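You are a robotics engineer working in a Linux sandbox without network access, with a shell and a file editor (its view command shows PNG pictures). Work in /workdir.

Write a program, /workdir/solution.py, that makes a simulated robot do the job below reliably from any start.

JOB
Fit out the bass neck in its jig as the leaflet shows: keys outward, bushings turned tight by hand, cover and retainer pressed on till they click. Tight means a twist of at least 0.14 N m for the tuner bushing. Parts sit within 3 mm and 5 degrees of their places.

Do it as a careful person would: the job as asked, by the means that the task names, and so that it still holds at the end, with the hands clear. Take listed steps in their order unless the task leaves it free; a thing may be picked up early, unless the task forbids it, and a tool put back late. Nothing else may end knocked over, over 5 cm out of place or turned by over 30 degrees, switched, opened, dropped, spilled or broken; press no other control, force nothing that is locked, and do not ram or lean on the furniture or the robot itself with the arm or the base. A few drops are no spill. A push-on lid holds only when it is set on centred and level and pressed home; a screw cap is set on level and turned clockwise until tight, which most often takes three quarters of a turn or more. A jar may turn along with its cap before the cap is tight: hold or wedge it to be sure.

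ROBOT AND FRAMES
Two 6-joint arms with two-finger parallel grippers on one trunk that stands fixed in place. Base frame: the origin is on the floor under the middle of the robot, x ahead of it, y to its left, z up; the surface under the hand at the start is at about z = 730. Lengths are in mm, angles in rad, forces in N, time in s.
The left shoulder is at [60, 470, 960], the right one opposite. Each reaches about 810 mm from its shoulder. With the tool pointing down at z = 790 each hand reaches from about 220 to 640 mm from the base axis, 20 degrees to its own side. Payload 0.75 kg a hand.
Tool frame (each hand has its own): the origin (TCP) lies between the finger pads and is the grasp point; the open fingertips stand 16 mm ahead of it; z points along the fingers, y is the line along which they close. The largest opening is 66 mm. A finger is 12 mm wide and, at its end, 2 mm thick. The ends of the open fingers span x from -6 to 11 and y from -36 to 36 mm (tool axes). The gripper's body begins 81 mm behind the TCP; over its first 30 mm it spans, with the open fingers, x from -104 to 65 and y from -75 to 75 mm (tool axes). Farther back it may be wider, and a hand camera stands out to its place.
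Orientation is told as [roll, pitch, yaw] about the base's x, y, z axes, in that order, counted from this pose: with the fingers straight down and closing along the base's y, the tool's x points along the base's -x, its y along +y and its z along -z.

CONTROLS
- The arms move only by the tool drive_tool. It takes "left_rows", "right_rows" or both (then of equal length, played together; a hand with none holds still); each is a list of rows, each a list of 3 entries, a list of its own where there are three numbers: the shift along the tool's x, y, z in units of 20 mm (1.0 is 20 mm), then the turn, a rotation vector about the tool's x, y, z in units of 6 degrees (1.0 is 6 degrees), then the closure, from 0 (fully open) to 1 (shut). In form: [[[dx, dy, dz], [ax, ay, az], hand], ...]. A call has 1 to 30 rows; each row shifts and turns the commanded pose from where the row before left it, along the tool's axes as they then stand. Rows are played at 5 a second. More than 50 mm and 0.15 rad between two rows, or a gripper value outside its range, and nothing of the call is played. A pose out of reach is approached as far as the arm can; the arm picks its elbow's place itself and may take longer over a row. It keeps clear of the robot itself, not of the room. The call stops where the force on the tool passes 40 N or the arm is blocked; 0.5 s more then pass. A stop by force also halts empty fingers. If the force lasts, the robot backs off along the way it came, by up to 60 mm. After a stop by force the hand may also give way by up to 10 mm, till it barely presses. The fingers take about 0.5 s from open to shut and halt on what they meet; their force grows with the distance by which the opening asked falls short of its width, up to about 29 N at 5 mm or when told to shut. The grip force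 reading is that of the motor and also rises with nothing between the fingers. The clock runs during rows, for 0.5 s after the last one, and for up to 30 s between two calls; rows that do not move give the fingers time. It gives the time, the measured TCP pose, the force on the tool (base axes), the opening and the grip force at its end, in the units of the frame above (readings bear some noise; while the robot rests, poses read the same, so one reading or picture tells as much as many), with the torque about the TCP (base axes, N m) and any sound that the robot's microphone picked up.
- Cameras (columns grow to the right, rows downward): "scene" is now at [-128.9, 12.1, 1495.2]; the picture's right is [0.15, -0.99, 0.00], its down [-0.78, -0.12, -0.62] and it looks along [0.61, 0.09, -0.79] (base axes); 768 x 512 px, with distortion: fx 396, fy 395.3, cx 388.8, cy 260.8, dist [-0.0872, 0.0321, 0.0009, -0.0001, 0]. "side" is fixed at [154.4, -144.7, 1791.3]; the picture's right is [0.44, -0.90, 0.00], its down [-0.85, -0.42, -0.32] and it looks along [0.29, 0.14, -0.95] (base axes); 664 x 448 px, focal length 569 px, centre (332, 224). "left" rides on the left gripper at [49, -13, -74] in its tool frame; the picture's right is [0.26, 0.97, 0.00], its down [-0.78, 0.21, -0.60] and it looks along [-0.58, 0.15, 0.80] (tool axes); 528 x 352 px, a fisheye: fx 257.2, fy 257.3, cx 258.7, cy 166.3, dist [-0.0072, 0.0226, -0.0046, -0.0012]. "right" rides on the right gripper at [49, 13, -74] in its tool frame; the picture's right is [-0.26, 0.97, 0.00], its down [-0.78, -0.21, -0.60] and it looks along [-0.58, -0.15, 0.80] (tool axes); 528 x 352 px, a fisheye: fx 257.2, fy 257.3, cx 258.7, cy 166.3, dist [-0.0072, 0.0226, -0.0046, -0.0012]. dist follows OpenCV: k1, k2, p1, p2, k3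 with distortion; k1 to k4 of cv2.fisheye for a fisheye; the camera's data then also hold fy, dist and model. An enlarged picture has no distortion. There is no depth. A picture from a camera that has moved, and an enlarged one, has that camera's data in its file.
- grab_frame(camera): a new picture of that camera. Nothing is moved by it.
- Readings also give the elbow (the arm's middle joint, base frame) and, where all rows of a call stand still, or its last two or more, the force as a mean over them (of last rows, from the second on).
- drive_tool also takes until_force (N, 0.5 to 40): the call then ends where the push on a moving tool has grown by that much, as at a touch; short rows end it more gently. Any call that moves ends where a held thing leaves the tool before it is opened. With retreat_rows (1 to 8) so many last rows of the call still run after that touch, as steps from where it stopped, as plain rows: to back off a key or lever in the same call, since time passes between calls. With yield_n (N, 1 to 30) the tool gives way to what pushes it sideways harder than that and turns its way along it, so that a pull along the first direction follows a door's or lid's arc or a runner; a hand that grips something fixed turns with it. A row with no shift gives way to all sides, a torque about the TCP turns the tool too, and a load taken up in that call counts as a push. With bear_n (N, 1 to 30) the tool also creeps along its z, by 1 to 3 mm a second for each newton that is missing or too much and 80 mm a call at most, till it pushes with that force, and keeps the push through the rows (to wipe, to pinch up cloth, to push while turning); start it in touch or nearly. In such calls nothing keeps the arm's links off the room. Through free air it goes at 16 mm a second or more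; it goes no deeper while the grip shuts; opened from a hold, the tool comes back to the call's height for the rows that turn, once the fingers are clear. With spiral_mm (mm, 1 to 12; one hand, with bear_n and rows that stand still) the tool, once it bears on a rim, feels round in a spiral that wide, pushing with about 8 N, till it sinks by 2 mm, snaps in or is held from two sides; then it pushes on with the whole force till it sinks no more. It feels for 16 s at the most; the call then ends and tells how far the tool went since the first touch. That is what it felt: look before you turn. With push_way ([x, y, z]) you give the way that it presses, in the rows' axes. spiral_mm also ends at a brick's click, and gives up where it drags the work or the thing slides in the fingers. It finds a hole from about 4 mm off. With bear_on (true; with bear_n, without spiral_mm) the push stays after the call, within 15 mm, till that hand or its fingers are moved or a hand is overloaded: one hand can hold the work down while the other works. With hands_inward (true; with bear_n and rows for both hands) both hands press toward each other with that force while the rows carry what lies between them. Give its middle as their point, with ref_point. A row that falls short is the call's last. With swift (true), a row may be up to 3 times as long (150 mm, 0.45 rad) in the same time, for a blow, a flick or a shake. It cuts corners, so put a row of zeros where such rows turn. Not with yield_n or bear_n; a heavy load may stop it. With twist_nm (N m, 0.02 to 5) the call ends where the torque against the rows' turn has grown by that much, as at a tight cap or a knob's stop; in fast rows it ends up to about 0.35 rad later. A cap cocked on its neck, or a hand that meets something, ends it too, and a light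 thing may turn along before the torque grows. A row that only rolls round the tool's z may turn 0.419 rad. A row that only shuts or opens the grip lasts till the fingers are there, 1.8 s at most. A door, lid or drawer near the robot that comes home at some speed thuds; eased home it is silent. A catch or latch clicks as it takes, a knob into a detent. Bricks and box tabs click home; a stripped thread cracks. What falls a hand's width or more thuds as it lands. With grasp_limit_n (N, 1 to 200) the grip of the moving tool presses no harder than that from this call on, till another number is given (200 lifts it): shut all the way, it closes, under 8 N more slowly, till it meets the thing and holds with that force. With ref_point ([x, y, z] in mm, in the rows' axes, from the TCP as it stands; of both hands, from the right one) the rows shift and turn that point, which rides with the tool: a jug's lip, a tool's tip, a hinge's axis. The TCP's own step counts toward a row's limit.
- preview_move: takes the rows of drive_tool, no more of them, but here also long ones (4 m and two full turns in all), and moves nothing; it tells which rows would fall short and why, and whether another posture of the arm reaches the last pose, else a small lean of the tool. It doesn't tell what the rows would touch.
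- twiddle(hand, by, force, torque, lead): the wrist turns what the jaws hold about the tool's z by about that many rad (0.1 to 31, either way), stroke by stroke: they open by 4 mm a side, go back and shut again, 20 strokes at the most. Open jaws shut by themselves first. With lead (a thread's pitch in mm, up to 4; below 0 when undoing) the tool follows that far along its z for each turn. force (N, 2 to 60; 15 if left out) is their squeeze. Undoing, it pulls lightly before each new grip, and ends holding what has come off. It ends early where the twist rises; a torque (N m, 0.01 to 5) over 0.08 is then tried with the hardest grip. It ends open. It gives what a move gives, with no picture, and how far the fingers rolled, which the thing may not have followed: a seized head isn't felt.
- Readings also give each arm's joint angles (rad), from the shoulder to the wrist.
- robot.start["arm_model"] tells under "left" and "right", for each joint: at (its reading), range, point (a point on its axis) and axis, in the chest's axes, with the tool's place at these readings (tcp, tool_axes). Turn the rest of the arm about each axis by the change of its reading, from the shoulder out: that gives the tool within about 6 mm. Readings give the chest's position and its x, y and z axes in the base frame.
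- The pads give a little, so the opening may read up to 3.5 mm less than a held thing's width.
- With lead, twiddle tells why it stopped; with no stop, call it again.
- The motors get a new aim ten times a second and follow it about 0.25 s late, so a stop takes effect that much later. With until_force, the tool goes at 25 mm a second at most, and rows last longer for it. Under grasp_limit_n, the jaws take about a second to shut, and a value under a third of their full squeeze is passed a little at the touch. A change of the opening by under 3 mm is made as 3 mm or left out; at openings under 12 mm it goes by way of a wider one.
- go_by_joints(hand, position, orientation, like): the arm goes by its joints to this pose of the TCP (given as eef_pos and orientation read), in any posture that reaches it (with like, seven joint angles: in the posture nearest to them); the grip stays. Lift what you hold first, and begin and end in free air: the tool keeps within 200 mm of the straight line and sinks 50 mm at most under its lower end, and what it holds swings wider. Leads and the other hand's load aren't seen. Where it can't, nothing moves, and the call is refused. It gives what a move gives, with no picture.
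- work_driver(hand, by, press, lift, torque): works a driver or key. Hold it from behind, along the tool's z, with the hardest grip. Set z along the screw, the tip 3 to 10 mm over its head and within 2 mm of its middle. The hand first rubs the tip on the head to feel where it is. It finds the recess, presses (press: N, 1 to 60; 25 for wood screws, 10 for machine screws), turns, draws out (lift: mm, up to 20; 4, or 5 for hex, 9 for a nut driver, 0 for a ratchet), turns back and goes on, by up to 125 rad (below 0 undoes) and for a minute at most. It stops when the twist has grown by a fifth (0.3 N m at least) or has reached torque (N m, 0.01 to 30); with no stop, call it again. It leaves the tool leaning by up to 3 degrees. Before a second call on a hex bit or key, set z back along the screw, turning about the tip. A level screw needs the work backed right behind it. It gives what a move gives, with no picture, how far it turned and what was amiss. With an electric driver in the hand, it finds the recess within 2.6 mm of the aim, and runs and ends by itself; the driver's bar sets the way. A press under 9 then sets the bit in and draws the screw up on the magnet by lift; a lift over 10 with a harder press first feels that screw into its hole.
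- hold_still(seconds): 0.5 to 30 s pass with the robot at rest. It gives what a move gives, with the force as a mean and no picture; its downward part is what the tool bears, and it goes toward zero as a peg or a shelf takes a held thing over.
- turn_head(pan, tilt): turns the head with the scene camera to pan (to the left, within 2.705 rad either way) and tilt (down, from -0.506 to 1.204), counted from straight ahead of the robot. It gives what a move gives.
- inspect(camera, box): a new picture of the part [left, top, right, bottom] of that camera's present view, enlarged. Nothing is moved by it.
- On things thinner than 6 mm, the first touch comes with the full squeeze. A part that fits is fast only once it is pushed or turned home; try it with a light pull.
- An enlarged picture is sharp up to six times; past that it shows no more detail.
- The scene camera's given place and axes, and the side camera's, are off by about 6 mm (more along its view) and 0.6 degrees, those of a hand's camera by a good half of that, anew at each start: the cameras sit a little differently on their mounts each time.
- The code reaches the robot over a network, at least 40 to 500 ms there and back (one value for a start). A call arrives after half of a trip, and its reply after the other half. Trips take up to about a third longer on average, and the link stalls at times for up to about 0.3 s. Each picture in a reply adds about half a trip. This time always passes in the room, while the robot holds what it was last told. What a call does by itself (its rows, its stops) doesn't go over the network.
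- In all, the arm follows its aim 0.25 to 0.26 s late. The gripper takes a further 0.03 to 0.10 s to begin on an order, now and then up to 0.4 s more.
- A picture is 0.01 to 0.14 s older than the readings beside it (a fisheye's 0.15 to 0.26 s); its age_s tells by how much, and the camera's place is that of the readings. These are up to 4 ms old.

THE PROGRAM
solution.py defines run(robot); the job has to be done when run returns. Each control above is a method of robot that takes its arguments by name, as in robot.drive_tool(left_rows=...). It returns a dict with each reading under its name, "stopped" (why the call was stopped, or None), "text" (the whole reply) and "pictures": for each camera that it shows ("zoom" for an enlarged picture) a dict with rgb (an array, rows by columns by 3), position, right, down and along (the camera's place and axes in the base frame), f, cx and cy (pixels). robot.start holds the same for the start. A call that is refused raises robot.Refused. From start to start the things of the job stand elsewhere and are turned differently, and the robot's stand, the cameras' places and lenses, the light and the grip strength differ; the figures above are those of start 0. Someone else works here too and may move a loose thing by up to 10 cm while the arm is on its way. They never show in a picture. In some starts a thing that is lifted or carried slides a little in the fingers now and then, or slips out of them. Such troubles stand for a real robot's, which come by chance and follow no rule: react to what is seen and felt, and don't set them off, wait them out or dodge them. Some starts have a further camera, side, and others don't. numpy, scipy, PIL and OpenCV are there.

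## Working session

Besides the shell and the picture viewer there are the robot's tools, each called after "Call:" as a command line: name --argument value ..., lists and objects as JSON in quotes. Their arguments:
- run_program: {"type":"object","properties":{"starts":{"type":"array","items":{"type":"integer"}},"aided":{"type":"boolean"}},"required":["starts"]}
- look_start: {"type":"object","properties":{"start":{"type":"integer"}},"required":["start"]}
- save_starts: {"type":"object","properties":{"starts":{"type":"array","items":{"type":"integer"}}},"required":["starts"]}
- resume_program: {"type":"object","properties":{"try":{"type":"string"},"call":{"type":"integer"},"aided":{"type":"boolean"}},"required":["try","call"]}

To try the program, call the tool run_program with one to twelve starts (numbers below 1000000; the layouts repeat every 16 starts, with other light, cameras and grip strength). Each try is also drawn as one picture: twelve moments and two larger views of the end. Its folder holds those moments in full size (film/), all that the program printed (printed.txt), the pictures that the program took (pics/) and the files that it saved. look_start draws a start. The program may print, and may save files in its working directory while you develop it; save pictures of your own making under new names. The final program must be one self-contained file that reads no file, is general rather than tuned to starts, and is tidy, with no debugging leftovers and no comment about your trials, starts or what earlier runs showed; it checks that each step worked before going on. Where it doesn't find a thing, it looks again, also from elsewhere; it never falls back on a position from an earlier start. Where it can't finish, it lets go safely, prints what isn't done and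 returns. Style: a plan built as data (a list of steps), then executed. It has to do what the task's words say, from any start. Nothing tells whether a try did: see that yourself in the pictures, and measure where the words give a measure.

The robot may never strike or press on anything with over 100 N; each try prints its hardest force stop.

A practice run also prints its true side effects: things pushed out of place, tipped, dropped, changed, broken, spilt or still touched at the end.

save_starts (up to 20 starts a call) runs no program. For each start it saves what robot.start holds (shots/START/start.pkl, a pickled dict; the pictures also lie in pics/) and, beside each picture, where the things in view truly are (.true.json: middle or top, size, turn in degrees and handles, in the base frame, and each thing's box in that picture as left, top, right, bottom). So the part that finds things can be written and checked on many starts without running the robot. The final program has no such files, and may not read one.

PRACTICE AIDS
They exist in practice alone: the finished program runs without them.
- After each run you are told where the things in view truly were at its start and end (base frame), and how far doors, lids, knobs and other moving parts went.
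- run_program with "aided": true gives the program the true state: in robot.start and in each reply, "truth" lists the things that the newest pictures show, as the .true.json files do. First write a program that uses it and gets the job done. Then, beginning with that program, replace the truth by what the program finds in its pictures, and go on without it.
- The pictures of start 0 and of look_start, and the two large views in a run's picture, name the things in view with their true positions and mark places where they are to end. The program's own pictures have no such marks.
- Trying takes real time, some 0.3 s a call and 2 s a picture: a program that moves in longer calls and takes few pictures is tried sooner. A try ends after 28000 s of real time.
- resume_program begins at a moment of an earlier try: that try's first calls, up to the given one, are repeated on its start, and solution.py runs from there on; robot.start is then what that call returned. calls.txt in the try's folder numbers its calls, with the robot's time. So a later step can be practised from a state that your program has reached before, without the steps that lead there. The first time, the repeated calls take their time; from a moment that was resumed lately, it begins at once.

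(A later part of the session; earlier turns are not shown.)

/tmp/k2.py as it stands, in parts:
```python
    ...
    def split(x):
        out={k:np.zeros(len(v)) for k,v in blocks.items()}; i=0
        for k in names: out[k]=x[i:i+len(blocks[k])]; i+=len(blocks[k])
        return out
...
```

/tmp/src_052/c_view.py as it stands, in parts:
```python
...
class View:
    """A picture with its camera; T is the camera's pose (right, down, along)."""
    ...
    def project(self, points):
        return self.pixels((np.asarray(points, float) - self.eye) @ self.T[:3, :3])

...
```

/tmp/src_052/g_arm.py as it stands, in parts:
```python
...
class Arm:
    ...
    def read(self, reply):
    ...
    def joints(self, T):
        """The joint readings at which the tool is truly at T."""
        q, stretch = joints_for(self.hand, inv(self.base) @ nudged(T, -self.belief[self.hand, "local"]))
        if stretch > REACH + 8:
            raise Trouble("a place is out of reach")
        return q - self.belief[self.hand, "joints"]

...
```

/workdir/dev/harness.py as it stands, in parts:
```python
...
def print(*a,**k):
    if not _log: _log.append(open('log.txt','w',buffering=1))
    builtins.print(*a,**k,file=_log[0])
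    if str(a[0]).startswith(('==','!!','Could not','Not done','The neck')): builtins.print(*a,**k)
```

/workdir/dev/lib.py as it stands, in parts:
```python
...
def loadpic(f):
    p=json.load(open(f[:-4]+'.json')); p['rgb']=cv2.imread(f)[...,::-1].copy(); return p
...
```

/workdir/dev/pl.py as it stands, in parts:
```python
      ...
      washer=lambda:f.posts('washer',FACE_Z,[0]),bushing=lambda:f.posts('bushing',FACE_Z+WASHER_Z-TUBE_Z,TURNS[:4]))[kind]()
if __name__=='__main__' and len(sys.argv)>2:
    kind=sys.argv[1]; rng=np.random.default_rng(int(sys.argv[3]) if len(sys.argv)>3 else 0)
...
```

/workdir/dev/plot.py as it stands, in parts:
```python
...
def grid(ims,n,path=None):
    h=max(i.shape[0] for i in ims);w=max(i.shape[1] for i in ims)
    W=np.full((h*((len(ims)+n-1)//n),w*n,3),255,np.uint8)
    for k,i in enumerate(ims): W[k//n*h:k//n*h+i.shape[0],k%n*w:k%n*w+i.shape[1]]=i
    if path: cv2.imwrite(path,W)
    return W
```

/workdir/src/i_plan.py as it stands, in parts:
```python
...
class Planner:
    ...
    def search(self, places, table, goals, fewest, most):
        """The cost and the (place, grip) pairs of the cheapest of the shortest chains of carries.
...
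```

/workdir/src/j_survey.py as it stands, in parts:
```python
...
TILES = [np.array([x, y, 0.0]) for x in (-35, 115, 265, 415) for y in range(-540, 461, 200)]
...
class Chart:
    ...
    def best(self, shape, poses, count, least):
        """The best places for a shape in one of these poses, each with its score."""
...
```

View /tmp/a.png

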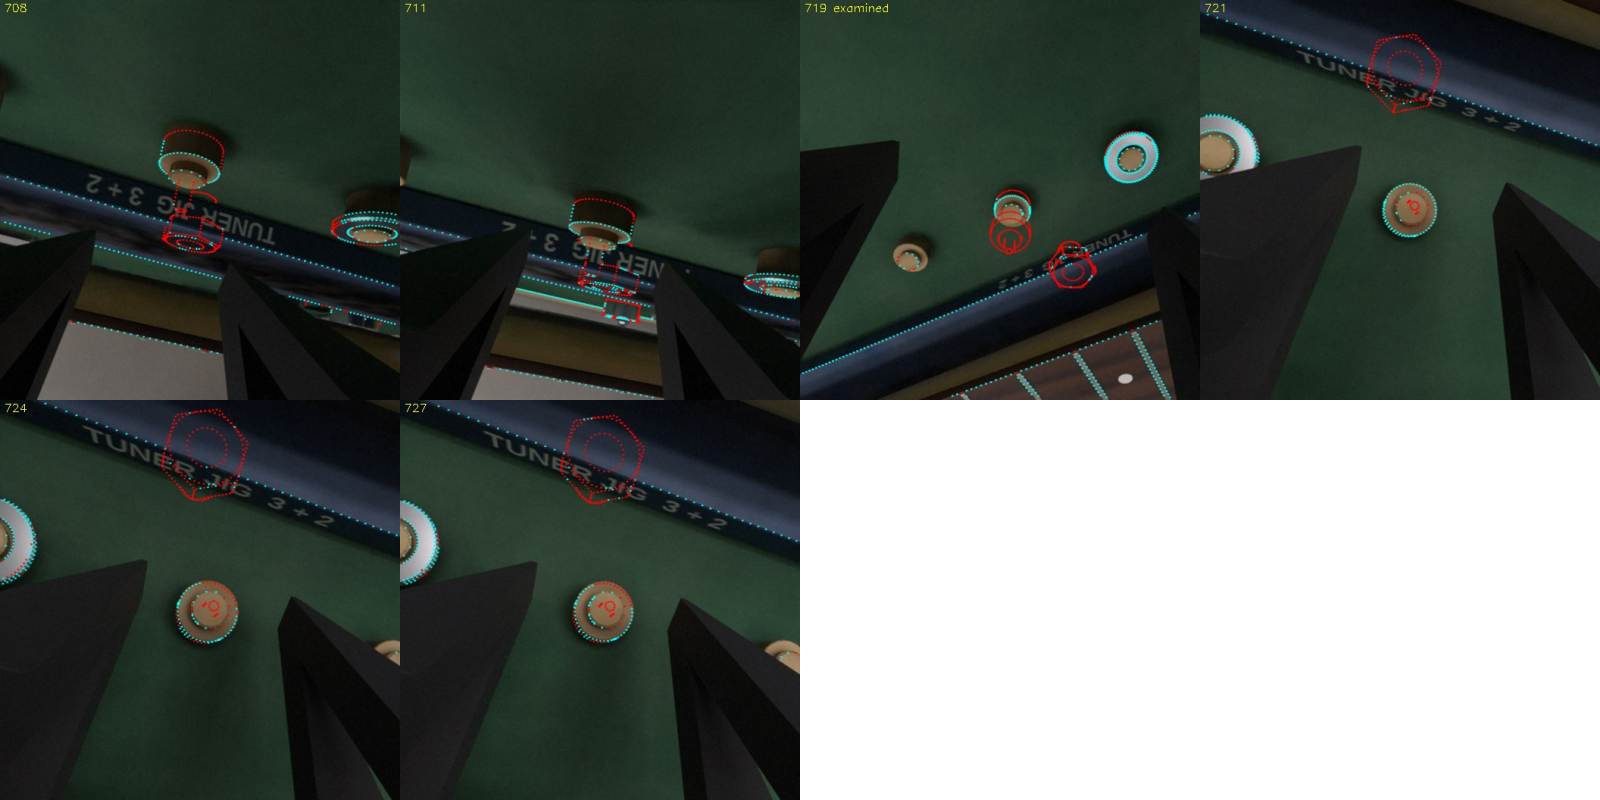

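```bash
cd /workdir; cat src/e_parts.py | sed -n 1,150p; dev/lg 052_start219 850 900 | cut -c1-170
```

```text
# --------------------------------------------------------------------- parts
# The kit's frame has its origin on the mat under the middle of the neck as it is delivered,
# y along the neck toward its heel and x toward the jig.

TABLE_X, TABLE_Z = -82.0, -10.0
MAT = (-64.0, 457.0, -488.0, 348.0)
JIG_X, POCKET_Z, PLATE_Z, NECK_Z = 145.85, 12.0, 16.3, 27.0
HEAD_Z, SLOT_Z, BOARD_Z, NECK_BALANCE = 15.2, 21.7, 27.0, 22.0
FACE_Z = NECK_Z + HEAD_Z
HOLES = [(23.0, -200.3), (23.0, -252.3), (23.0, -304.3), (-23.0, -238.3), (-23.0, -290.3)]
NUT_Y, COVER_Y, RETAINER_XY = -123.0, -162.2, (-13.0, -200.3)
POST_TOP, WASHER_Z, TUBE_Z, HEX_Z, TAB_Z, PIN_Z = 51.5, 2.0, 10.5, 16.8, 6.5, 8.7
PEG_Z, PEG_TOP = 8.0, 11.2
WASHER_PEGS = [at(72.0, 6.0 + 56 * k, PEG_Z) for k in range(5)]
BUSHING_PEGS = [(64.0, -392.2), (108.0, -448.2), (152.0, -392.2), (196.0, -448.2), (240.0, -392.2)]
NUT_TRAY, COVER_FRAME, RETAINER_BLOCK = (-8.0, -392.2), (-16.0, -448.2), (42.0, -448.2)
LEAFLET = np.vstack([ring(rectangle(266, 455, -436, -6), 0), ring(rectangle(418, 455, -436, -6), 268)])
UNSEEN = (0, 0, 0)


def around(centre, half_x, half_y, radius=0.0):
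    return rectangle(centre[0] - half_x, centre[0] + half_x, centre[1] - half_y, centre[1] + half_y, radius)


def hexagon(across):
    a = np.arange(6) * np.pi / 3
    return across / np.sqrt(3) * np.c_[np.cos(a), np.sin(a)]


def kit_shape():
    """The mat with its holders, the jig and the leaflet."""
    shape = Shape(2.5)
    shape.prism(rectangle(TABLE_X, 700, -1000, 900), TABLE_Z - 40, TABLE_Z, UNSEEN)
    shape.prism(rectangle(*MAT), TABLE_Z, 0, (0, 0, 0.3))
    shape.prism(rectangle(JIG_X - 37.6, JIG_X + 37.6, -188, 325, 6), 0, POCKET_Z, (0, 0, 0.4))
    shape.prism(rectangle(JIG_X - 45.9, JIG_X + 45.9, -330.2, -178.3, 6), 0, PLATE_Z, (0, 0, 1), 1)
    for x, y in HOLES:
        shape.mark(around((JIG_X + x, y - np.sign(x) * 2.5), 13.35, 15.85), PLATE_Z, bright=-1)
    shape.prism(rectangle(JIG_X - 32, JIG_X + 32, 270.3, 314.9), POCKET_Z, NECK_Z, (0.5, 0.5, 1))
    wall = np.array([[31.2, POCKET_Z], [38.1, POCKET_Z], [38.1, 40.4], [34.5, 40.4], [31.2, 36.4]])
    for s, ends in ((1, (312.2, 273.2)), (-1, (273.2, 312.2))):
        shape.loft(*[np.c_[JIG_X + s * wall[:, 0], np.full(5, y), wall[:, 1]] for y in ends])
    shape.prism(around(NUT_TRAY, 28.4, 8.95, 2), 0, 4.4, (0, 0, 1), 1)
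    shape.prism(around(COVER_FRAME, 7, 13.5, 1), 0, 9.3, UNSEEN)
    shape.prism(around(RETAINER_BLOCK, 6.95, 6.95, 2), 0, 9.3, (0, 0, 1), 1)
    for x, y in BUSHING_PEGS:
        shape.prism(circle(4.1, x, y, 12), 0, 7.9, (0, 0.5, 1), 1)
    for x, y in (T[:2, 3] for T in WASHER_PEGS):
        shape.prism(circle(7.2, x, y, 12), 0, PEG_Z, UNSEEN).prism(circle(5.05, x, y, 12), PEG_Z, PEG_TOP, (0, 0, 1), 1)
    return shape.loft(*np.split(LEAFLET, 2), UNSEEN).done()


def neck_half_width(y):
    return 22.4 + 8.0 * (y + 119.9) / 449.2


def neck_shape():
    shape = Shape(2.5)
    tip = rounded([[-41.7, -310.5], [41.7, -331], [41.7, -179], [-41.7, -205.3]], 6)[:10]
    outline = np.vstack([tip, [[41.7, -179], [22.6, -145.3], [-22.6, -145.3], [-41.7, -205.3]]])
    shape.prism(outline, 0, HEAD_Z, (0, 0, 1))
    for x, y in HOLES:
        shape.mark(circle(7.33, x, y), HEAD_Z, bright=-1)
    shape.mark(circle(2.3, *RETAINER_XY, 12), HEAD_Z, bright=-1).mark(around((0, COVER_Y), 3.8, 9.35), HEAD_Z, bright=-1)
    shape.loft(ring(rectangle(-22.6, 22.6, -145.3, -126.1), HEAD_Z), ring(rectangle(-22.5, 22.5, -129, -126.1), 25), UNSEEN)
    shape.prism(rectangle(-22.5, 22.5, -145.3, -119.9), 0, HEAD_Z, UNSEEN)
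    shape.prism(rectangle(-22.5, 22.5, -126.1, -119.9), HEAD_Z, SLOT_Z, UNSEEN)
    shape.prism(np.array([[-22.3, -119.9], [22.3, -119.9], [30.3, 329.3], [-30.3, 329.3]]), 0, BOARD_Z, (0, 0, 0.4))
    for y in -120.1 + 635.4 * (1 - 2 ** (-np.arange(1, 22) / 12)):
        w = neck_half_width(y) - 1.5
        for s in (1, -1):
            shape.line((-w, y + 1.05 * s, BOARD_Z + 0.7), (w, y + 1.05 * s, BOARD_Z + 0.7), Z, Z, weight=0.4, bright=-s)
    return shape.done()


def tuner_shape():
    """Its origin is under the post; the key points along x."""
    def shaft(radius, x0, x1):
        return [np.c_[np.full(12, x), circle(radius, -11.4, 9, 12)] for x in (x0, x1)]

    key = np.array([[31.8, -6.6], [47, -15.1], [55.5, -12.1], [55.5, 12.1], [47, 15.1], [31.8, 6.6]]) - (0, 11.4)
    shape = Shape(1.5)
    shape.prism(circle(12.9, n=32), 0, 15, (0.3, 0.3, 1)).prism(rectangle(-12.8, 12.8, -17.9, -5.2, 2.5), 0, 15, (0.3, 0.3, 1))
    shape.prism(circle(6.8), 15, 18.7, (0.3, 0, 0.5)).prism(circle(4.6), 18.7, 40, (0, 1, 0))
    shape.prism(circle(3.6), 40, 47, UNSEEN).prism(circle(4.7), 47, 50.5, (0, 1, 0.5))
    shape.loft(ring(circle(4.7), 50.5), ring(circle(3.6), POST_TOP), (0, 0, 1))
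    shape.loft(*shaft(4.2, 12, 16.7), (0, 0.5, 0.3)).loft(*shaft(2.5, 16.7, 33), (0, 0.5, 0))
    return shape.prism(rounded(key, 3), 6.5, 11.4, (0.2, 0, 1)).done()


def washer_shape():
    shape = Shape(1.0).prism(circle(10.75, n=32), 0, 1.5, (0.3, 0, 0.5))
    shape.loft(ring(circle(10.75, n=32), 1.5), ring(circle(10.25, n=32), WASHER_Z), (0, 0, 1))
    return shape.mark(circle(6.3), WASHER_Z).done()


def bushing_shape():
    shape = Shape(1.0).prism(circle(5.9), 0, TUBE_Z, (0.5, 0.5, 0)).prism(hexagon(18.9), TUBE_Z, HEX_Z, (0.5, 0.3, 1))
    shape.prism(circle(9.3), HEX_Z, 17.4, (0, 0, 1))
    return shape.mark(circle(5.0), 17.4).mark(circle(5.0), 0, face=-Z).done()


def nut_shape():
    shape = Shape(1.0).prism(around((0, 0), 22.5, 2.5), 0, 9, (0.5, 0.5, 1))
    for x, side in itertools.product(np.arange(-2, 3) * 9.0, (1, -1)):
        shape.line((x + 0.7 * side, -2.5, 9), (x + 0.7 * side, 2.5, 9), Z, Z)
    return shape.done()


def cover_shape():
    """Its wide end points along y."""
    def outline(less):
        narrow, wide, half = 5.85 - less, 10.8 - less, 15.4 - less
        return rounded([[-narrow, -half], [narrow, -half], [wide, half], [-wide, half]], 2.5 - less)

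    shape = Shape(1.0).prism(around((0, 0), 2.8, 8.4), 0, TAB_Z, (0.5, 0.5, 0))
    shape.prism(outline(0), TAB_Z, 9.7, (1, 0, 0.3))
    return shape.loft(ring(outline(0), 9.7), ring(outline(0.6), 10.3), (0, 0, 0.7)).done()


def retainer_shape():
    shape = Shape(1.0).loft(ring(circle(1.2, n=12), 0.2), ring(circle(2.0, n=12), 1.0), (0.5, 0.5, 0))
    shape.prism(circle(2.0, n=12), 1.0, PIN_Z, (0, 1, 0)).prism(circle(4.6, n=16), PIN_Z, 11.4, (0.4, 0.5, 0))
    shape.prism(circle(8.0), 11.4, 17.2, (1, 1, 0.5))
    return shape.loft(ring(circle(8.0), 17.2), ring(circle(7.0), 18.4), (0, 0, 0.6)).done()


def finger_shape(side, padded=False):
    """One finger in the tool's frame, with the hand shut: as it looks, or padded as far as it touches things."""
    def section(x0, x1, y0, y1, z):
        return ring(rectangle(x0, x1, *sorted((side * y0, side * y1))), z)

    root, tip = section(-21.7, 19.3, 5.5, 27, -40), section(-1.5, 8.9, 0, 0.7, 16)
    sections = [root, section(-3.5, 10.5, 0.15, 2.4, 14.3), tip] if padded else [root, tip]
    shape = Shape(1.5)
    for lower, upper in zip(sections, sections[1:]):
        shape.loft(lower, upper, (0, 1, 1))
    return shape.loft(section(-29, 27, 7, 30, -81), section(-29, 27, 5.5, 27, -40), UNSEEN).done()


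def palm_shape():
    """The gripper's body and its camera in the tool's frame, with some room round them."""
    shape = Shape(12).prism(rectangle(-108, 69, -79, 79), -200, -77)
    return shape.prism(rectangle(30, 72, -36, 36), -77, -63).done()


SHAPES = {"kit": kit_shape(), "neck": neck_shape(), "tuner": tuner_shape(), "washer": washer_shape(),
          "bushing": bushing_shape(), "nut": nut_shape(), "cover": cover_shape(), "retainer": retainer_shape(),
          "finger": finger_shape(1), "thumb": finger_shape(-1), "palm": palm_shape(),
          "padded finger": finger_shape(1, True), "padded thumb": finger_shape(-1, True)}
[851] look r kit:0.92/151 neck:0.81/595
[852] settle 1x [-0.65 -0.32 0.05]
[853] move [-0.59 0.16 -0.07] F [0.8 2.2 0.9]
[854] push [-0.48 0.26 0.64] F [-0.69 -1.91 5.93] w 0.0 Mz 0.02
[855] push [-0.27 0.36 0.14] F [-0.37 0.22 13.35] w 0.0 Mz 0.00
[856] heard: snap
[856] push [-0.37 0.55 -0.76] F [2.15 4.34 15.82] w 0.0 Mz -0.00
[858] move [0.99 -0.13 -3.42] F [4.2 5.3 -0.3]
[859] look r kit:0.91/130 neck:0.84/699 cover:0.87/535
#### step 20 press the retainer on call 859 t 2179.1
[861] look r kit:0.92/352
[861] examine retainer [25. -516. 0.] -> [('retainer', ([30.4, -519.7, 8.4]), 'up', ([0., 0., -1.]), 114)] ['retainer:0.72/236'] calls 2 cpu 1.0
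[861] t=2184.1 plan retainer right final=False from [30. -520. 8.] to [5. -308. 8.] tilt -40 50 st [386, 364] w=16 d=3.0 poor=False cpu 2.0
[863] look r kit:0.96/137 retainer:0.73/337
[864] settle 1x [-0.22 0.76 -0.61]
[865] look r retainer:0.70/386
[866] push [-0.98 -0.24 1.11] F [-4.8 0.1 6.8] w 35.6 Mz 0.07
[867] grip 0 -> 14.8 8.6
[868] move [0.9 0.15 0.48] F [-1. -0.1 -1.1]
[869] look r retainer:0.72/312
[870] grip 0 -> 14.4 25.7
[872] look r retainer:0.60/303
[873] move [0.27 -0.13 1.07] F [-2. -0.8 0.9]
[874] grip 23 -> 23.2 0.0
[875] move [0.12 -0.23 -1.22] F [1.8 -0.3 -2.2]
[877] look r kit:0.89/500
[879] look r kit:0.98/278
[879] examine retainer [0. -300. 0.] -> [('retainer', ([4.2, -308.3, 7.7]), 'up', ([1. , -0.01, 0.01]), -62)] ['retainer:0.42/226'] calls 4 cpu 5.6
[879] t=2227.1 plan retainer right final=True from [4. -308. 8.] to [133. -200. 34.] tilt 34 -55 st [460, 404] w=16 d=3.0 poor=False cpu 0.3
[882] look r kit:0.81/394 retainer:0.56/344
[883] settle 1x [-0. 0.09 1.15]
[884] look r kit:0.75/370 retainer:0.63/358
[885] push [0.21 -0.92 -0.47] F [0. 1. 1.1] w 36.0 Mz -0.00
[886] grip 0 -> 14.8 7.6
[887] move [-0.56 -1.63 -2.66] F [2.2 4.6 -2.]
[888] look r kit:0.70/122 retainer:0.80/277
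[889] grip 0 -> 14.4 25.5
[891] look r kit:0.82/121 neck:0.87/583 retainer:0.80/262
[894] settle 3x [-1.08 0.37 -0.8]
[895] look r kit:0.80/124 neck:0.85/575 retainer:0.83/269
[896] move [0.6 0.24 -0.43] F [-0.4 -1.7 0.3]
[897] push [-0.39 -0.78 -3.06] F [3. 2.9 1.5] w 14.4 Mz 0.01
[898] push [-0.11 -0.18 -1.65] F [0.3 -0.2 1.] w 14.4 Mz 0.06
[899] grip 23 -> 23.2 0.1
[900] move [0.59 0.83 1.13] F [1.8 0.8 -0.9]
```

```bash
cd /workdir; for d in runs/04[5-9]_* runs/05[0-2]_*; do grep -H -E "held thing left|not in the fingers|thud" $d/log.txt 2>/dev/null | cut -c1-170; done; echo; grep -H -E "DROP|thud" runs/055_*/log.txt | sed 's/runs.055_start//; s/log.txt//' | cut -c1-120
```

```text
runs/045_start4/log.txt:Could not put washer 1 on its post: the washer is not in the fingers as it should be.
runs/047_start11/log.txt:Could not set tuner 3 in its pocket, key outward: stopped in row 5 (left hand): the held thing left the tool; the commanded pose is now the measu
runs/048_start11/log.txt:Could not lay the neck over the posts: stopped in row 10 (left hand): the held thing left the tool; the commanded pose is now the measured one.
runs/048_start12/log.txt:Could not turn bushing 3 tight: stopped in row 4 (right hand): the held thing left the tool; the commanded pose is now the measured one.
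runs/051_start13/log.txt:   [74] heard: thud
runs/051_start13/log.txt:   [75] heard: thud
runs/052_start208/log.txt:Could not put washer 4 on its post: the washer is not in the fingers as it should be.
runs/052_start208/log.txt:Could not put washer 5 on its post: stopped in row 8 (right hand): the held thing left the tool; the commanded pose is now the measured one.
runs/052_start214/log.txt:Could not put washer 4 on its post: the washer is not in the fingers as it should be.
runs/052_start215/log.txt:Could not set tuner 5 in its pocket, key outward: stopped in row 6 (right hand): the held thing left the tool; the commanded pose is now the mea
runs/052_start218/log.txt:Could not put washer 2 on its post: the washer is not in the fingers as it should be.
runs/052_start220/log.txt:Could not press the retainer on: stopped in row 6 (right hand): the held thing left the tool; the commanded pose is now the measured one.
runs/052_start221/log.txt:Could not set tuner 1 in its pocket, key outward: stopped in row 13 (left hand): the held thing left the tool; the commanded pose is now the mea
runs/052_start221/log.txt:Could not set tuner 3 in its pocket, key outward: stopped in row 9 (left hand): the held thing left the tool; the commanded pose is now the meas

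320/:  [160] DROP washer [ 162. -246.  118.]
320/:  [314] DROP bushing [ 197. -314.   67.]
320/:  [443] DROP nut [  39. -418.   81.]
320/:  [572] DROP cover [  -5. -388.   43.]
320/:  [765] DROP retainer [  93. -396.   70.]
321/:  [165] DROP washer [ 148. -131.   88.]
321/:  [240] DROP bushing [ 170. -287.   81.]
321/:  [364] DROP nut [  39. -341.   67.]
321/:  [447] DROP cover [  59. -319.   88.]
323/:  [103] DROP tuner [188.  81.  56.]
323/:  [160] DROP tuner [ 191. -141.   60.]
323/:  [240] DROP tuner [ 169. -253.  118.]
323/:   [241] heard: thud
324/:  [167] DROP washer [ 75. -23.  81.]
324/:  [282] DROP bushing [ 117. -321.   77.]
324/:  [421] DROP nut [  96. -388.  126.]
324/:   [422] heard: thud
324/:  [520] DROP cover [  57. -348.  118.]
324/:   [521] heard: thud
324/:  [1015] DROP retainer [ 117. -357.  111.]
325/:  [163] DROP washer [127. -82.  82.]
325/:  [242] DROP bushing [  81. -360.   76.]
325/:  [355] DROP nut [ 114. -236.   77.]
325/:  [385] DROP cover [ 114. -351.   98.]
325/:  [556] DROP retainer [  87. -422.   73.]
326/:  [193] DROP washer [73.  5. 45.]
326/:  [273] DROP bushing [ 204. -287.   77.]
326/:  [447] DROP nut [  10. -200.   78.]
326/:  [502] DROP cover [ 134. -210.   75.]
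326/:  [634] DROP retainer [  77. -381.   71.]
327/:  [165] DROP washer [ 142. -142.  115.]
327/:  [246] DROP bushing [ 241. -391.   36.]
327/:  [360] DROP nut [ 187. -242.  110.]
327/:  [485] DROP cover [  61. -493.  117.]
327/:   [486] heard: thud
327/:  [600] DROP retainer [ 127. -270.   73.]
328/:  [75] DROP tuner [ 173. -202.  115.]
328/:   [76] heard: thud
328/:  [125] DROP tuner [162.  54.  47.]
328/:  [176] DROP tuner [ 144. -131.   84.]
329/:  [79] DROP tuner [209.   1.  56.]
329/:  [128] DROP tuner [217. -45.  59.]
329/:  [185] DROP tuner [314.  73. 149.]
329/:   [186] heard: thud
331/:  [145] DROP washer [ 89. -34. 119.]
331/:   [146] heard: thud
331/:  [220] DROP bushing [  79. -317.   70.]
331/:  [345] DROP nut [  16. -389.  114.]
331/:   [346] heard: thud
331/:  [450] DROP cover [  34. -353.   79.]
331/:  [651] DROP retainer [  11. -345.   86.]
333/:  [77] DROP tuner [ 191. -165.   97.]
333/:  [130] DROP tuner [ 183. -160.   85.]
333/:  [182] DROP tuner [178.  31.  84.]
334/:  [142] DROP washer [107. -79. 112.]
334/:   [143] heard: thud
334/:  [234] DROP bushing [ 222. -337.   69.]
334/:  [419] DROP nut [ -71. -381.   19.]
334/:  [528] DROP cover [  47. -426.   79.]
334/:  [594] DROP retainer [  68. -400.   69.]
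```

```bash
cd /workdir; cat > /tmp/sl.py <<'EOF'
exec(open('/workdir/dev/lib.py').read())
import pickle,glob,re
for d in sorted(glob.glob('/workdir/runs/0[45]*_start*')):
    try: log=open(d+'/log.txt').read()
    except: continue
    if 'held thing left' not in log: continue
    J=[]
    try:
        f=open(d+'/joints.pkl','rb')
        while True: J.append(pickle.load(f))
    except Exception: pass
    L=log.split('\n')
    for i,l in enumerate(L):
        if 'held thing left' in l:
            call=int(re.findall(r'at call (\d+)',L[i+1])[0]); 
            prev=[x for x in L[max(0,i-14):i] if re.search('grip 0|move|settle|look',x)]
            g=[x for x in prev if 'grip 0' in x]
            print(d[-14:],call,l[10:40],re.findall(r'row \d+',l),'| last:',prev[-1].strip()[:40],'| grips:',[x.strip() for x in g[-2:]])
EOF
python3 /tmp/sl.py | grep -v "055.*retainer"
```

```text
ns/047_start11 126 set tuner 3 in its pocket, key ['row 5'] | last: [125] look l tuner:0.58/1049 d[0.65 -1.1 | grips: ['[123] grip 0 -> 8.2 33.3']
ns/048_start11 257 lay the neck over the posts: s ['row 10'] | last: [256] look l kit:0.81/482 neck:0.84/1403 | grips: ['[250] grip 0 -> 49.7 33.3']Traceback (most recent call last):
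  File "/tmp/sl.py", line 18, in <module>
    print(d[-14:],call,l[10:40],re.findall(r'row \d+',l),'| last:',prev[-1].strip()[:40],'| grips:',[x.strip() for x in g[-2:]])
                                                                   ~~~~^^^^
IndexError: list index out of range
```

```bash
cd /workdir; sed -i "s/prev\[-1\].strip()\[:40\]/[x.strip()[:28] for x in prev[-2:]]/" /tmp/sl.py; python3 /tmp/sl.py | grep -v "055.*retainer"; grep -E "^ *(12[3-6]|10[56]) " runs/047_start11/calls.txt | cut -c1-150; head -5 runs/052_start221/calls.txt | cut -c1-150
```

```text
ns/047_start11 126 set tuner 3 in its pocket, key ['row 5'] | last: ['[124] move [ 0.99  0.56 -0.7', '[125] look l tuner:0.58/1049'] | grips: ['[123] grip 0 -> 8.2 33.3']
ns/048_start11 257 lay the neck over the posts: s ['row 10'] | last: ['[255] move [ 0.71 -0.62  1.1', '[256] look l kit:0.81/482 ne'] | grips: ['[250] grip 0 -> 49.7 33.3']
ns/048_start12 833 turn bushing 3 tight: stopped  ['row 4'] | last: [] | grips: []
s/052_start208 552 put washer 5 on its post: stop ['row 8'] | last: ['[550] move [0.79 1.18 1.14] ', '[551] look r washer:0.77/569'] | grips: ['[549] grip 0 -> 20.0 32.6']
s/052_start215 279 set tuner 5 in its pocket, key ['row 6'] | last: ['[277] move [ 0.09 -0.42 -0.4', '[278] look r kit:0.83/332 tu'] | grips: ['[276] grip 0 -> 8.2 32.8']
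s/052_start220 1049 press the retainer on: stopped ['row 6'] | last: ['[1046] settle 3x [-1.28 -0.2', '[1048] grip 0 -> 14.8 9.3'] | grips: ['[1048] grip 0 -> 14.8 9.3']
s/052_start221 80 set tuner 1 in its pocket, key ['row 13'] | last: ['[78] move [0.08 0.31 0.41] F', '[79] look l tuner:0.66/1166'] | grips: ['[77] grip 0 -> 8.2 33.0']
s/052_start221 193 set tuner 3 in its pocket, key ['row 9'] | last: ['[191] move [-0.68  0.41  0.3', '[192] look l tuner:0.72/675 '] | grips: ['[190] grip 0 -> 8.2 33.4']
ns/054_start12 95 stopped in row 4 (right hand): ['row 4'] | last: ['[93] move [0.35 0.43 0.79] F', '[94] look r kit:0.96/157 nec'] | grips: ['[92] grip 0 -> 20.2 30.7']
s/055_start324 256 put washer 1 on its post: stop ['row 3'] | last: ['[254] grip 0 -> 22.4 3.4', '[255] grip 0 -> 18.6 9.6'] | grips: ['[254] grip 0 -> 22.4 3.4', '[255] grip 0 -> 18.6 9.6']
s/055_start326 106 lay the neck over the posts: s ['row 6'] | last: ['[103] look l neck:0.86/1284', '[105] grip 0 -> 49.6 32.8'] | grips: ['[105] grip 0 -> 49.6 32.8']
s/055_start334 200 put washer 1 on its post: stop ['row 4'] | last: ['[197] look l washer:0.70/558', '[199] grip 0 -> 19.2 4.5'] | grips: ['[199] grip 0 -> 19.2 4.5']
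s/055_start334 214 put washer 1 on its post: stop ['row 3'] | last: ['[210] look l kit:0.98/237 wa', '[213] grip 0 -> 20.8 1.1'] | grips: ['[213] grip 0 -> 20.8 1.1']
105 233.2 s drive_tool
106 235.0 s drive_tool
123 275.1 s drive_tool
124 276.9 s drive_tool
125 276.9 s inspect
126 283.8 s drive_tool
1 2.2 s go_by_joints
2 4.9 s go_by_joints
3 6.1 s turn_head
4 6.3 s grab_frame
5 11.3 s inspect
```

```bash
cd /workdir; f(){ dev/lg $1 $2 $3 | grep -vE "settle|\] move|^ *\[[0-9]+\] look [lr]( kit:[^ ]*)?( neck:[^ ]*)? *$" | sed "s/'up', //; s/\[(//; s/ cpu.*//" | cut -c1-175; }; f 055_start328 243 455
```

```text
[243] look l kit:0.87/1889 tuner:0.64/1030
#### step 3 set tuner 2 in its pocket, key outward call 243 t 535.9
[245] examine tuner [245. 233. 0.] -> 'tuner', ([223.4, 240.2, 0.8]), ([-0. , -0.01, 1.]), 0)] ['tuner:0.69/827'] calls 2
[245] t=541.9 plan tuner left final=True from [223. 240. 1.] to [169. -200. 12.] tilt 30 30 st [445, 558] w=9.2 d=8 poor=False
[247] look l tuner:0.68/974
[251] look l kit:0.74/480 tuner:0.64/1014
[253] grip 0 -> 8.2 33.0
[255] look l tuner:0.67/686
[257] look l kit:0.82/1236 tuner:0.61/614 d[0.82 -0.79 -0.24 | -0.2 -0.4 -1.1]
[261] look l kit:0.80/1239 tuner:0.62/597 d[3.40 -3.74 0.66 | -5.3 -6.5 -12.5]
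[263] push [1.24 -8.87 21.89] F [-3.8 -0.8 12.2] w 8.2 Mz -0.03
[264] push [0.79 -9.96 21.] F [3.79 -9.37 13.43] w 8.2 Mz -0.01
[265] push [-2.61 -11.24 17.36] F [9.3 -16.9 11.2] w 8.2 Mz -0.04
[266] push [-3.95 -12. 17.02] F [3.68 -9.98 13.49] w 8.2 Mz -0.01
[267] push [-5.02 -11.45 16.13] F [0.3 -6.6 8.7] w 8.2 Mz 0.06
[268] push [-4.26 -11.48 15.75] F [-3.07 -3.35 9.1] w 8.2 Mz -0.01
[269] push [-3.73 -12.09 15.01] F [5. -13.1 11.6] w 8.2 Mz -0.01
[271] look l kit:0.80/1166 tuner:0.63/582 d[5.96 -3.96 2.94 | -6.0 -8.9 -0.4]
Could not set tuner 2 in its pocket, key outward: a place is out of reach.
!! at call 271
[274] grip 20 -> 20.2 0.1
[277] examine tuner [244. 227. 0.] -> 'tuner', ([231. , 231.3, 0.4]), ([0., -0., 1.]), -13)] ['tuner:0.63/413'] calls 2
#### step 3 set tuner 2 in its pocket, key outward call 277 t 631.4
[277] t=631.4 plan tuner left final=True from [231. 231. 0.] to [169. -200. 12.] tilt -30 -30 st [444, 556] w=9.2 d=8 poor=False
[279] look l kit:0.79/278 tuner:0.77/920
[283] look l tuner:0.80/1159
[285] grip 0 -> 8.2 32.8
[287] look l kit:0.81/160 tuner:0.76/897
[290] look l kit:0.91/794 tuner:0.76/890
[294] look l kit:0.85/866 tuner:0.78/890
[296] push [0.69 -12. 19.45] F [5.4 -14.4 14.4] w 8.2 Mz 0.00
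[297] push [-0.93 -13.21 19.05] F [3.67 -13.02 14.76] w 8.2 Mz -0.08
[298] push [-3.22 -11.57 19.62] F [4. -13.4 12.4] w 8.2 Mz -0.02
[299] push [-3.49 -13.35 18.02] F [2.11 -11.9 14.18] w 8.2 Mz -0.02
[300] push [-5.97 -15.07 14.78] F [-7.7 -2.9 10.1] w 8.2 Mz -0.02
[301] push [-7.75 -14.27 13.76] F [-3.5 -7.16 13.] w 8.2 Mz 0.01
[302] push [-7.75 -14.17 13.7] F [-2.2 -9.6 10.9] w 8.2 Mz 0.01
[304] look l kit:0.79/953 tuner:0.64/978 d[3.71 -2.63 2.41 | -4.6 -6.7 -1.2]
[308] look l kit:0.88/1002 tuner:0.67/986 d[0.73 -0.58 0.14 | -1.0 -1.2 1.2]
[310] push [-4.04 -13.39 15.16] F [5.3 -16.6 15.2] w 8.3 Mz -0.02
[311] push [-6.71 -14.83 14.89] F [-8.94 -2.21 12.32] w 8.2 Mz -0.04
[312] push [-7.1 -14.59 14.59] F [3.8 -15.9 17.3] w 8.2 Mz 0.02
[313] push [-6.91 -14.59 14.55] F [-6.95 -5.33 13.59] w 8.2 Mz -0.00
[314] push [-7.03 -14.29 14.46] F [2.6 -14.8 16.3] w 8.2 Mz -0.01
[315] push [-6.44 -14.49 14.47] F [0.31 -11.98 16.78] w 8.2 Mz -0.04
[316] push [-6.5 -14.37 14.59] F [-10.5 0.3 12.1] w 8.2 Mz -0.02
[318] look l kit:0.87/1033 tuner:0.68/918 d[5.51 -2.77 2.66 | -5.0 -9.8 -0.2]
Could not set tuner 2 in its pocket, key outward: a place is out of reach.
!! at call 318
[322] grip 20 -> 20.2 0.0
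[325] examine tuner [248. 217. 0.] -> 'tuner', ([237.1, 220.2, 0.6]), ([0., -0., 1.]), -15)] ['tuner:0.62/458 d[-0.19 0.08 0.09 | 0.1 0.1 1.6]'] calls 2
#### step 3 set tuner 2 in its pocket, key outward call 325 t 779.5
[325] t=779.5 plan tuner left final=True from [237. 220. 1.] to [169. -200. 12.] tilt 35 35 st [447, 547] w=9.2 d=8 poor=False
[327] look l tuner:0.64/979
[330] look l tuner:0.64/960
[332] grip 0 -> 8.2 33.3
[334] look l tuner:0.66/729
[336] look l kit:0.71/1170 tuner:0.59/683 d[-6.69 4.10 1.43 | 11.6 18.8 -1.8]
[340] look l kit:0.74/1217 tuner:0.56/681 d[2.35 -1.07 0.80 | -2.3 -3.6 -1.4]
[342] push [-5.04 -12.28 18.82] F [-3.5 -3.5 11.8] w 8.2 Mz 0.06
[343] push [-7.7 -15.08 15.37] F [-2.91 -6.16 11.18] w 8.2 Mz 0.07
[344] push [-8.7 -15.26 14.49] F [-0.1 -10.7 8.2] w 7.8 Mz 0.24
[345] push [-8.48 -15.25 14.27] F [-1.96 -8.42 10.44] w 7.8 Mz 0.17
[346] push [-8.56 -15.48 14.01] F [-0.2 -7.8 11.] w 8.2 Mz 0.11
[347] push [-8.54 -15.17 14.22] F [-3.57 -4.66 8.88] w 8.2 Mz 0.12
[348] push [-7.95 -15.15 14.21] F [-3.6 -6.2 11.] w 8.2 Mz 0.18
[350] look l kit:0.81/1044 tuner:0.57/607 d[3.26 -2.31 2.61 | -5.2 -8.5 -2.3]
[354] look l kit:0.81/1041 tuner:0.58/627 d[-1.38 0.80 0.06 | 1.4 2.6 1.6]
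[356] push [-7.42 -14.7 17.8] F [-2.8 -8.6 13.1] w 8.2 Mz 0.12
[357] push [-8.03 -17.11 18.03] F [-2.55 -8.89 12.78] w 8.0 Mz 0.08
[358] push [-9.27 -15.99 17.98] F [-3.9 -4.9 14.1] w 8.2 Mz 0.01
[359] push [-9.44 -15.33 18.04] F [-7.67 -2.84 12.96] w 8.2 Mz 0.15
[360] push [-9.16 -15.8 17.86] F [-7.8 -0.5 13.1] w 8.2 Mz 0.09
[361] push [-7.7 -16.12 18.17] F [-0.14 -11.12 11.55] w 8.2 Mz 0.16
[362] push [-9.35 -14.86 18.3] F [-4.7 -4.7 12.1] w 8.2 Mz 0.07
[364] look l kit:0.83/1070 tuner:0.48/679 d[-0.50 0.10 -0.19 | 0.7 1.9 1.0]
[368] look l kit:0.81/1074 tuner:0.47/646 d[-6.02 3.44 1.67 | 6.5 12.8 -0.1]
[370] push [-5.71 -12.41 17.27] F [-2.6 -2.9 10.6] w 8.2 Mz 0.11
[371] push [-7.17 -15.12 16.79] F [-2.75 -5.29 11.16] w 8.2 Mz 0.09
[372] push [-8.19 -14.15 16.73] F [-5.1 -2.5 11.9] w 8.2 Mz 0.08
[373] push [-8. -14.28 16.53] F [-4.15 -3.73 11.41] w 8.2 Mz 0.05
[374] push [-7.59 -15.4 16.28] F [-3.9 -5.2 11.] w 8.2 Mz 0.13
[375] push [-7.12 -16.34 15.66] F [-0.97 -7.85 9.28] w 8.2 Mz 0.10
[376] push [-8.27 -15.14 15.67] F [0.3 -8. 10.7] w 8.2 Mz 0.13
[378] look l kit:0.72/1196 tuner:0.66/531 d[-3.85 2.41 2.16 | 3.2 3.9 -0.8]
[382] look l kit:0.70/1214 tuner:0.58/571 d[0.66 0.06 1.21 | 0.8 -0.4 -1.1]
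[384] push [-5.82 -14.58 19.38] F [-3.8 -6.7 14.1] w 8.2 Mz 0.14
[385] push [-8.91 -15.87 18.73] F [-6.26 -4.66 14.86] w 8.2 Mz 0.09
[386] push [-8.27 -16.93 18.67] F [-8.7 -3.4 17.4] w 8.2 Mz 0.10
[387] push [-8.53 -16.17 18.76] F [-8.75 -2.3 16.46] w 8.2 Mz 0.07
[388] push [-8.34 -16.2 18.74] F [-5.6 -7.3 15.9] w 8.2 Mz 0.14
[389] push [-8.53 -16.22 18.53] F [-10.72 0.14 16.35] w 8.2 Mz 0.07
[390] push [-8.33 -16.23 18.42] F [-6.6 -5.3 15.2] w 8.2 Mz 0.16
Could not set tuner 2 in its pocket, key outward: the tuner does not go in.
!! at call 391
[395] grip 20 -> 20.1 0.0
[398] examine tuner [255. 207. 0.] -> 'tuner', ([228.7, 226. , 0.4]), ([-0., 0., 1.]), -12)] ['tuner:0.71/553'] calls 2
#### step 3 set tuner 2 in its pocket, key outward call 398 t 980.6
[398] t=980.6 plan tuner left final=True from [229. 226. 0.] to [169. -200. 12.] tilt 35 35 st [490, 546] w=9.2 d=8 poor=False
[400] look l kit:0.92/142 tuner:0.66/1142
[404] look l kit:0.95/126 tuner:0.66/1086
[406] grip 0 -> 8.2 32.6
[408] look l tuner:0.59/881
[410] look l kit:0.73/1460 tuner:0.54/808 d[-5.10 9.49 3.04 | 21.6 12.2 1.0]
[414] look l kit:0.73/1437 tuner:0.46/764 d[0.63 -1.16 0.11 | -1.1 -0.4 -0.6]
[416] push [-2.25 -10.89 21.92] F [-7.8 -0.8 16.5] w 8.2 Mz 0.05
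[417] push [-2.95 -12.24 21.95] F [-4.14 -2.79 16.17] w 8.2 Mz 0.04
[418] push [-3.24 -12.38 22.01] F [0. -6.8 13.] w 8.2 Mz 0.03
[419] push [-2.89 -12.73 21.9] F [-1.1 -7.02 12.83] w 8.2 Mz 0.02
[420] push [-3.5 -11.1 22.07] F [-3.4 -4.7 13.5] w 8.2 Mz 0.09
[421] push [-1.24 -11.15 21.72] F [-2.2 -4.8 13.32] w 8.2 Mz 0.07
[422] push [-0.17 -9.64 21.81] F [-0.7 -4.4 14.1] w 8.2 Mz 0.02
[424] look l kit:0.71/1619 tuner:0.51/821 d[2.39 -4.20 1.59 | -8.6 -5.5 -3.0]
[428] look l kit:0.75/1432 tuner:0.54/697 d[2.64 -5.01 0.93 | -9.3 -5.5 -2.5]
[430] push [-2.47 -11.42 17.68] F [5.7 -9.3 12.] w 8.2 Mz -0.13
[431] push [-3.99 -12.27 17.74] F [0.63 -7.02 11.46] w 8.2 Mz 0.04
[432] push [-4.55 -11.2 18.28] F [-4.9 -1. 8.1] w 8.2 Mz 0.00
[433] push [-3.93 -11.19 17.93] F [4.4 -9.34 12.37] w 8.2 Mz -0.06
[434] push [-3.75 -11.44 17.9] F [-2.3 -2.8 9.9] w 8.2 Mz -0.05
[435] push [-3.75 -11.03 17.99] F [-0.77 -4.76 9.83] w 8.2 Mz 0.03
[436] push [-3.83 -9.97 18.23] F [-2. -2.8 9.5] w 8.2 Mz -0.03
[438] look l kit:0.84/1347 tuner:0.50/573 d[4.16 -5.11 2.95 | -12.9 -9.4 3.6]
[442] look l kit:0.79/1075 tuner:0.59/545 d[0.80 -2.00 0.29 | -3.4 -1.4 0.9]
[444] push [-6.26 -12.9 17.41] F [0.8 -8.1 15.8] w 8.2 Mz 0.01
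[445] push [-8.42 -13.76 16.96] F [4.26 -12.47 14.] w 8.2 Mz 0.02
[446] push [-8.3 -12.55 16.97] F [-1.9 -6.7 13.2] w 8.2 Mz 0.03
[447] push [-7.16 -12.83 16.66] F [-7.26 -1.18 10.75] w 8.2 Mz 0.05
[448] push [-6.69 -12.75 16.8] F [-8.6 -0.3 9.6] w 8.2 Mz 0.00
[449] push [-6.45 -12.29 16.64] F [-0.27 -7.29 12.83] w 8.2 Mz -0.03
[450] push [-7.5 -11.45 16.63] F [-10. 2.3 8.8] w 8.2 Mz 0.01
[452] look l kit:0.80/1036 tuner:0.59/460 d[4.04 -6.61 1.87 | -10.5 -6.3 1.2]
Could not set tuner 2 in its pocket, key outward: a place is out of reach.
!! at call 452
[455] grip 20 -> 20.2 0.0
```

```bash
cd /workdir; ls runs/055_start326/ | grep -v -E "^(ov_|view_|state_)" ; ls runs/055_start326/film | head -20; ls runs/055_start326/pics | tail -3; python3 - <<'EOF'
import cv2,glob
for f in sorted(glob.glob('/workdir/runs/055_start326/film/*'))[-3:]: print(f,cv2.imread(f).shape if f.endswith(('png','jpg')) else '')
print(cv2.imread('/workdir/runs/055_start326/film.png').shape)
EOF
cat dev/lib.py | head -70
```

```text
calls.txt
film
film.png
joints.pkl
log.txt
pics
printed.txt
solution.py
00_0s.png
01_80s.png
02_214s.png
03_361s.png
04_558s.png
05_813s.png
06_1245s.png
07_1475s.png
08_1854s.png
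09_2257s.png
10_2803s.png
11_3448s.png
994_zoom.png
996_zoom.json
996_zoom.png
/workdir/runs/055_start326/film/09_2257s.png (400, 640, 3)
/workdir/runs/055_start326/film/10_2803s.png (400, 640, 3)
/workdir/runs/055_start326/film/11_3448s.png (400, 640, 3)
(1000, 1280, 3)
import glob, pickle, json, time, os, sys
for _f in sorted(glob.glob('/workdir/src/[a-z]_*.py')): exec(compile(open(_f).read(),_f,'exec'))
exec(open('/workdir/dev/plot.py').read())
np.set_printoptions(precision=2,suppress=True,linewidth=200)
def loadpic(f):
    p=json.load(open(f[:-4]+'.json')); p['rgb']=cv2.imread(f)[...,::-1].copy(); return p
def overlay(view,items,others=(),k=1,box=None,txt=None,gamma=1,col=None):
    im=view.rgb[...,::-1].copy()
    if gamma!=1: im=(255*(im/255)**gamma).astype(np.uint8)
    x0=y0=0
    if box is not None:
        x0,y0,x1,y1=[int(b) for b in box]; x0=max(x0,0);y0=max(y0,0); im=im[y0:y1,x0:x1]
    if k!=1: im=cv2.resize(im,None,fx=k,fy=k,interpolation=cv2.INTER_CUBIC)
    for shape,T in items:
        t=Trace(view,shape,T,others,most=3000)
        if not len(t.uv): continue
        s=t.support()
        for u,q in zip(t.uv,s):
            p=((u-(x0,y0)+.5)*k-.5)*16
            cv2.circle(im,(int(p[0]),int(p[1])),10,col or ((255,255,0) if q>.4 else (0,0,255)),-1,cv2.LINE_AA,4)
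    if txt: cv2.putText(im,txt,(5,15),0,.5,(0,255,255))
    return im
def bundle(build,par,free,shots,blurs=(4,3,2,1.5,1,1),sig=3.0,verbose=True,shared=None):
    """build(par)->Shape with a fixed row topology (use RAW rows). shots: list of dict(view,T,cov,others)."""
    par=dict(par); par0=dict(par)
    for s in shots: s.setdefault('prior',s['T'].copy())
    class Fixed:
        counts=None
    orig=Shape.line
    def make(p,record):
        if record: Fixed.counts=[]
        it=iter(Fixed.counts)
        def line(self,a,b,face,other,smooth=False,weight=1.0,bright=0):
            a,b=np.asarray(a,float),np.asarray(b,float); size=length(b-a)
            if record: n=max(1,int(round(size/self.step))); Fixed.counts.append(n)
            else: n=next(it)
            for k in range(n): self.rows.append(np.r_[a+(b-a)*(k+.5)/n,(b-a)/size,face,other,smooth,weight*size/n,bright])
            return self
        Shape.line=line; done=Shape.done
        raw=[]
        def d(self): raw.append(np.array(self.rows)[:,:3]); return done(self) if record else self
        Shape.done=d
        try: S=build(p)
        finally: Shape.line=orig; Shape.done=done
        return S,raw[-1]
    from scipy.spatial import cKDTree
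    n=len(free)
    for blur in blurs:
        S,raw=make(par,True); tree=cKDTree(raw)
        dP=np.stack([(make({**par,k:par[k]+.01},False)[1]-raw)/.01 for k in free],-1) if n else np.zeros(raw.shape+(0,))
        trs=[]
        for s in shots:
            for v in s.get('views',[s.get('view')]):
                t=Trace(v,S,s['T'],s.get('others',()),most=1500).search(2.5*blur+2)
                if not len(t.uv): continue
                idx=tree.query(t.points)[1]
                Jp=np.einsum('ni,nik->nk',t.jacobian[:,:3]@s['T'][:3,:3],dP[idx]); trs.append(([id(x) for x in shots].index(id(s)),t,Jp))
        m=0 if shared is None else len(shared); N=n+6*len(shots)+m; x=np.zeros(N)
        for _ in range(6):
            H=np.zeros((N,N)); b=np.zeros(N)
            H[:n,:n]+=np.eye(n)/sig**2; b[:n]+=(np.array([par0[k]-par[k] for k in free])-x[:n])/sig**2
            for j,s in enumerate(shots):
                sl=slice(n+6*j,n+6*j+6); F=np.linalg.inv(s['cov']); ix=np.r_[n+6*j+np.arange(6),N-m+np.arange(m)]; A=np.c_[np.eye(6),-s['G']] if m else np.eye(6)
                H[np.ix_(ix,ix)]+=A.T@F@A; b[ix]+=A.T@F@(gap(s['T'],s['prior'])-A@x[ix])
            if m: H[N-m:,N-m:]+=np.diag(1/shared**2); b[N-m:]-=x[N-m:]/shared**2
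            for j,t,Jp in trs:
                ix=np.r_[np.arange(n),n+6*j+np.arange(6)]; J=np.c_[Jp,t.jacobian]
                miss,sure=t.pull(J@x[ix],np.hypot(blur,.15*t.scale)); w=sure*t.span/12/(.15*blur**2+(.1*t.scale)**2)
                H[np.ix_(ix,ix)]+=J.T@(J*w[:,None]); b[ix]+=J.T@(w*miss)
            x+=np.linalg.solve(H,b)
```

```bash
cd /workdir; cat > dev/mos.py <<'EOF'
# mos.py RUN:CALL ... : mosaic of the survey tiles that end at or before CALL (kit frame, x up, y left) -> /tmp/a.png
exec(open('/workdir/dev/lib.py').read())
import re
NS={0:(394,95),1:(294,-5),2:(294,-5),3:(294,145),11:(294,145),4:(444,95),5:(344,45),6:(344,145),13:(344,145),7:(394,46),8:(344,195),14:(344,195),9:(345,-5),10:(294,95),12:(444,45),15:(294,195)}
def tiles(run,call):
    d='/workdir/runs/'+run; log=open(d+'/log.txt').read()
    calls=[l.split() for l in open(d+'/calls.txt')]
    heads=[int(c[0]) for c in calls if c[-1]=='turn_head']; h=min([x for x in heads if x>=call])
    fs=[f'{d}/pics/{k:03d}_zoom.png' for k in range(h+2,h+26)]
    return [loadpic(f) for f in fs]
def mosaic(run,call,box=(-100,330,-560,400),k=1.5):
    n=NS[int(run.split('start')[1])%16]; ps=tiles(run,call)
    xs=np.arange(box[1],box[0],-1/k); ys=np.arange(box[3],box[2],-1/k); P=np.stack(np.meshgrid(xs,ys,8.,indexing='ij'),-1)[:,:,0]
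    out=np.zeros(P.shape,np.uint8); best=np.full(P.shape[:2],1e9)
    for p,foot in zip(ps,TILES):
        v=View(p); uv=v.project(P+(n[0],n[1],740)).astype(np.float32); im=cv2.remap(p['rgb'],uv[...,0],uv[...,1],1)
        dist=np.abs((P-foot)[...,:2]/(75,100)).max(-1); m=dist<best; out[m]=im[m]; best[m]=dist[m]
    return out[...,::-1].copy()
if __name__=='__main__':
    ims=[]
    for a in sys.argv[1:]:
        run,call=a.split(':'); im=mosaic(run,int(call),(-100,300,-560,100),1.2); im=(255*(im/255)**.7).astype(np.uint8); cv2.putText(im,a,(5,15),0,.5,(0,255,255)); ims.append(im)
    grid(ims,2,'/tmp/a.png')
EOF
python3 dev/mos.py 055_start326:640 055_start334:600 055_start327:606 055_start320:771 055_start324:527 055_start323:412 && echo ok
```

```text
Traceback (most recent call last):
  File "/workdir/dev/mos.py", line 22, in <module>
    run,call=a.split(':'); im=mosaic(run,int(call),(-100,300,-560,100),1.2); im=(255*(im/255)**.7).astype(np.uint8); cv2.putText(im,a,(5,15),0,.5,(0,255,255)); ims.append(im)
                              ~~~~~~^^^^^^^^^^^^^^^^^^^^^^^^^^^^^^^^^^^^^^^
  File "/workdir/dev/mos.py", line 12, in mosaic
    n=NS[int(run.split('start')[1])%16]; ps=tiles(run,call)
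                                            ~~~~~^^^^^^^^^^
  File "/workdir/dev/mos.py", line 10, in tiles
    return [loadpic(f) for f in fs]
            ~~~~~~~^^^
  File "<string>", line 6, in loadpic
FileNotFoundError: [Errno 2] No such file or directory: '/workdir/runs/055_start326/pics/649_zoom.json'
```

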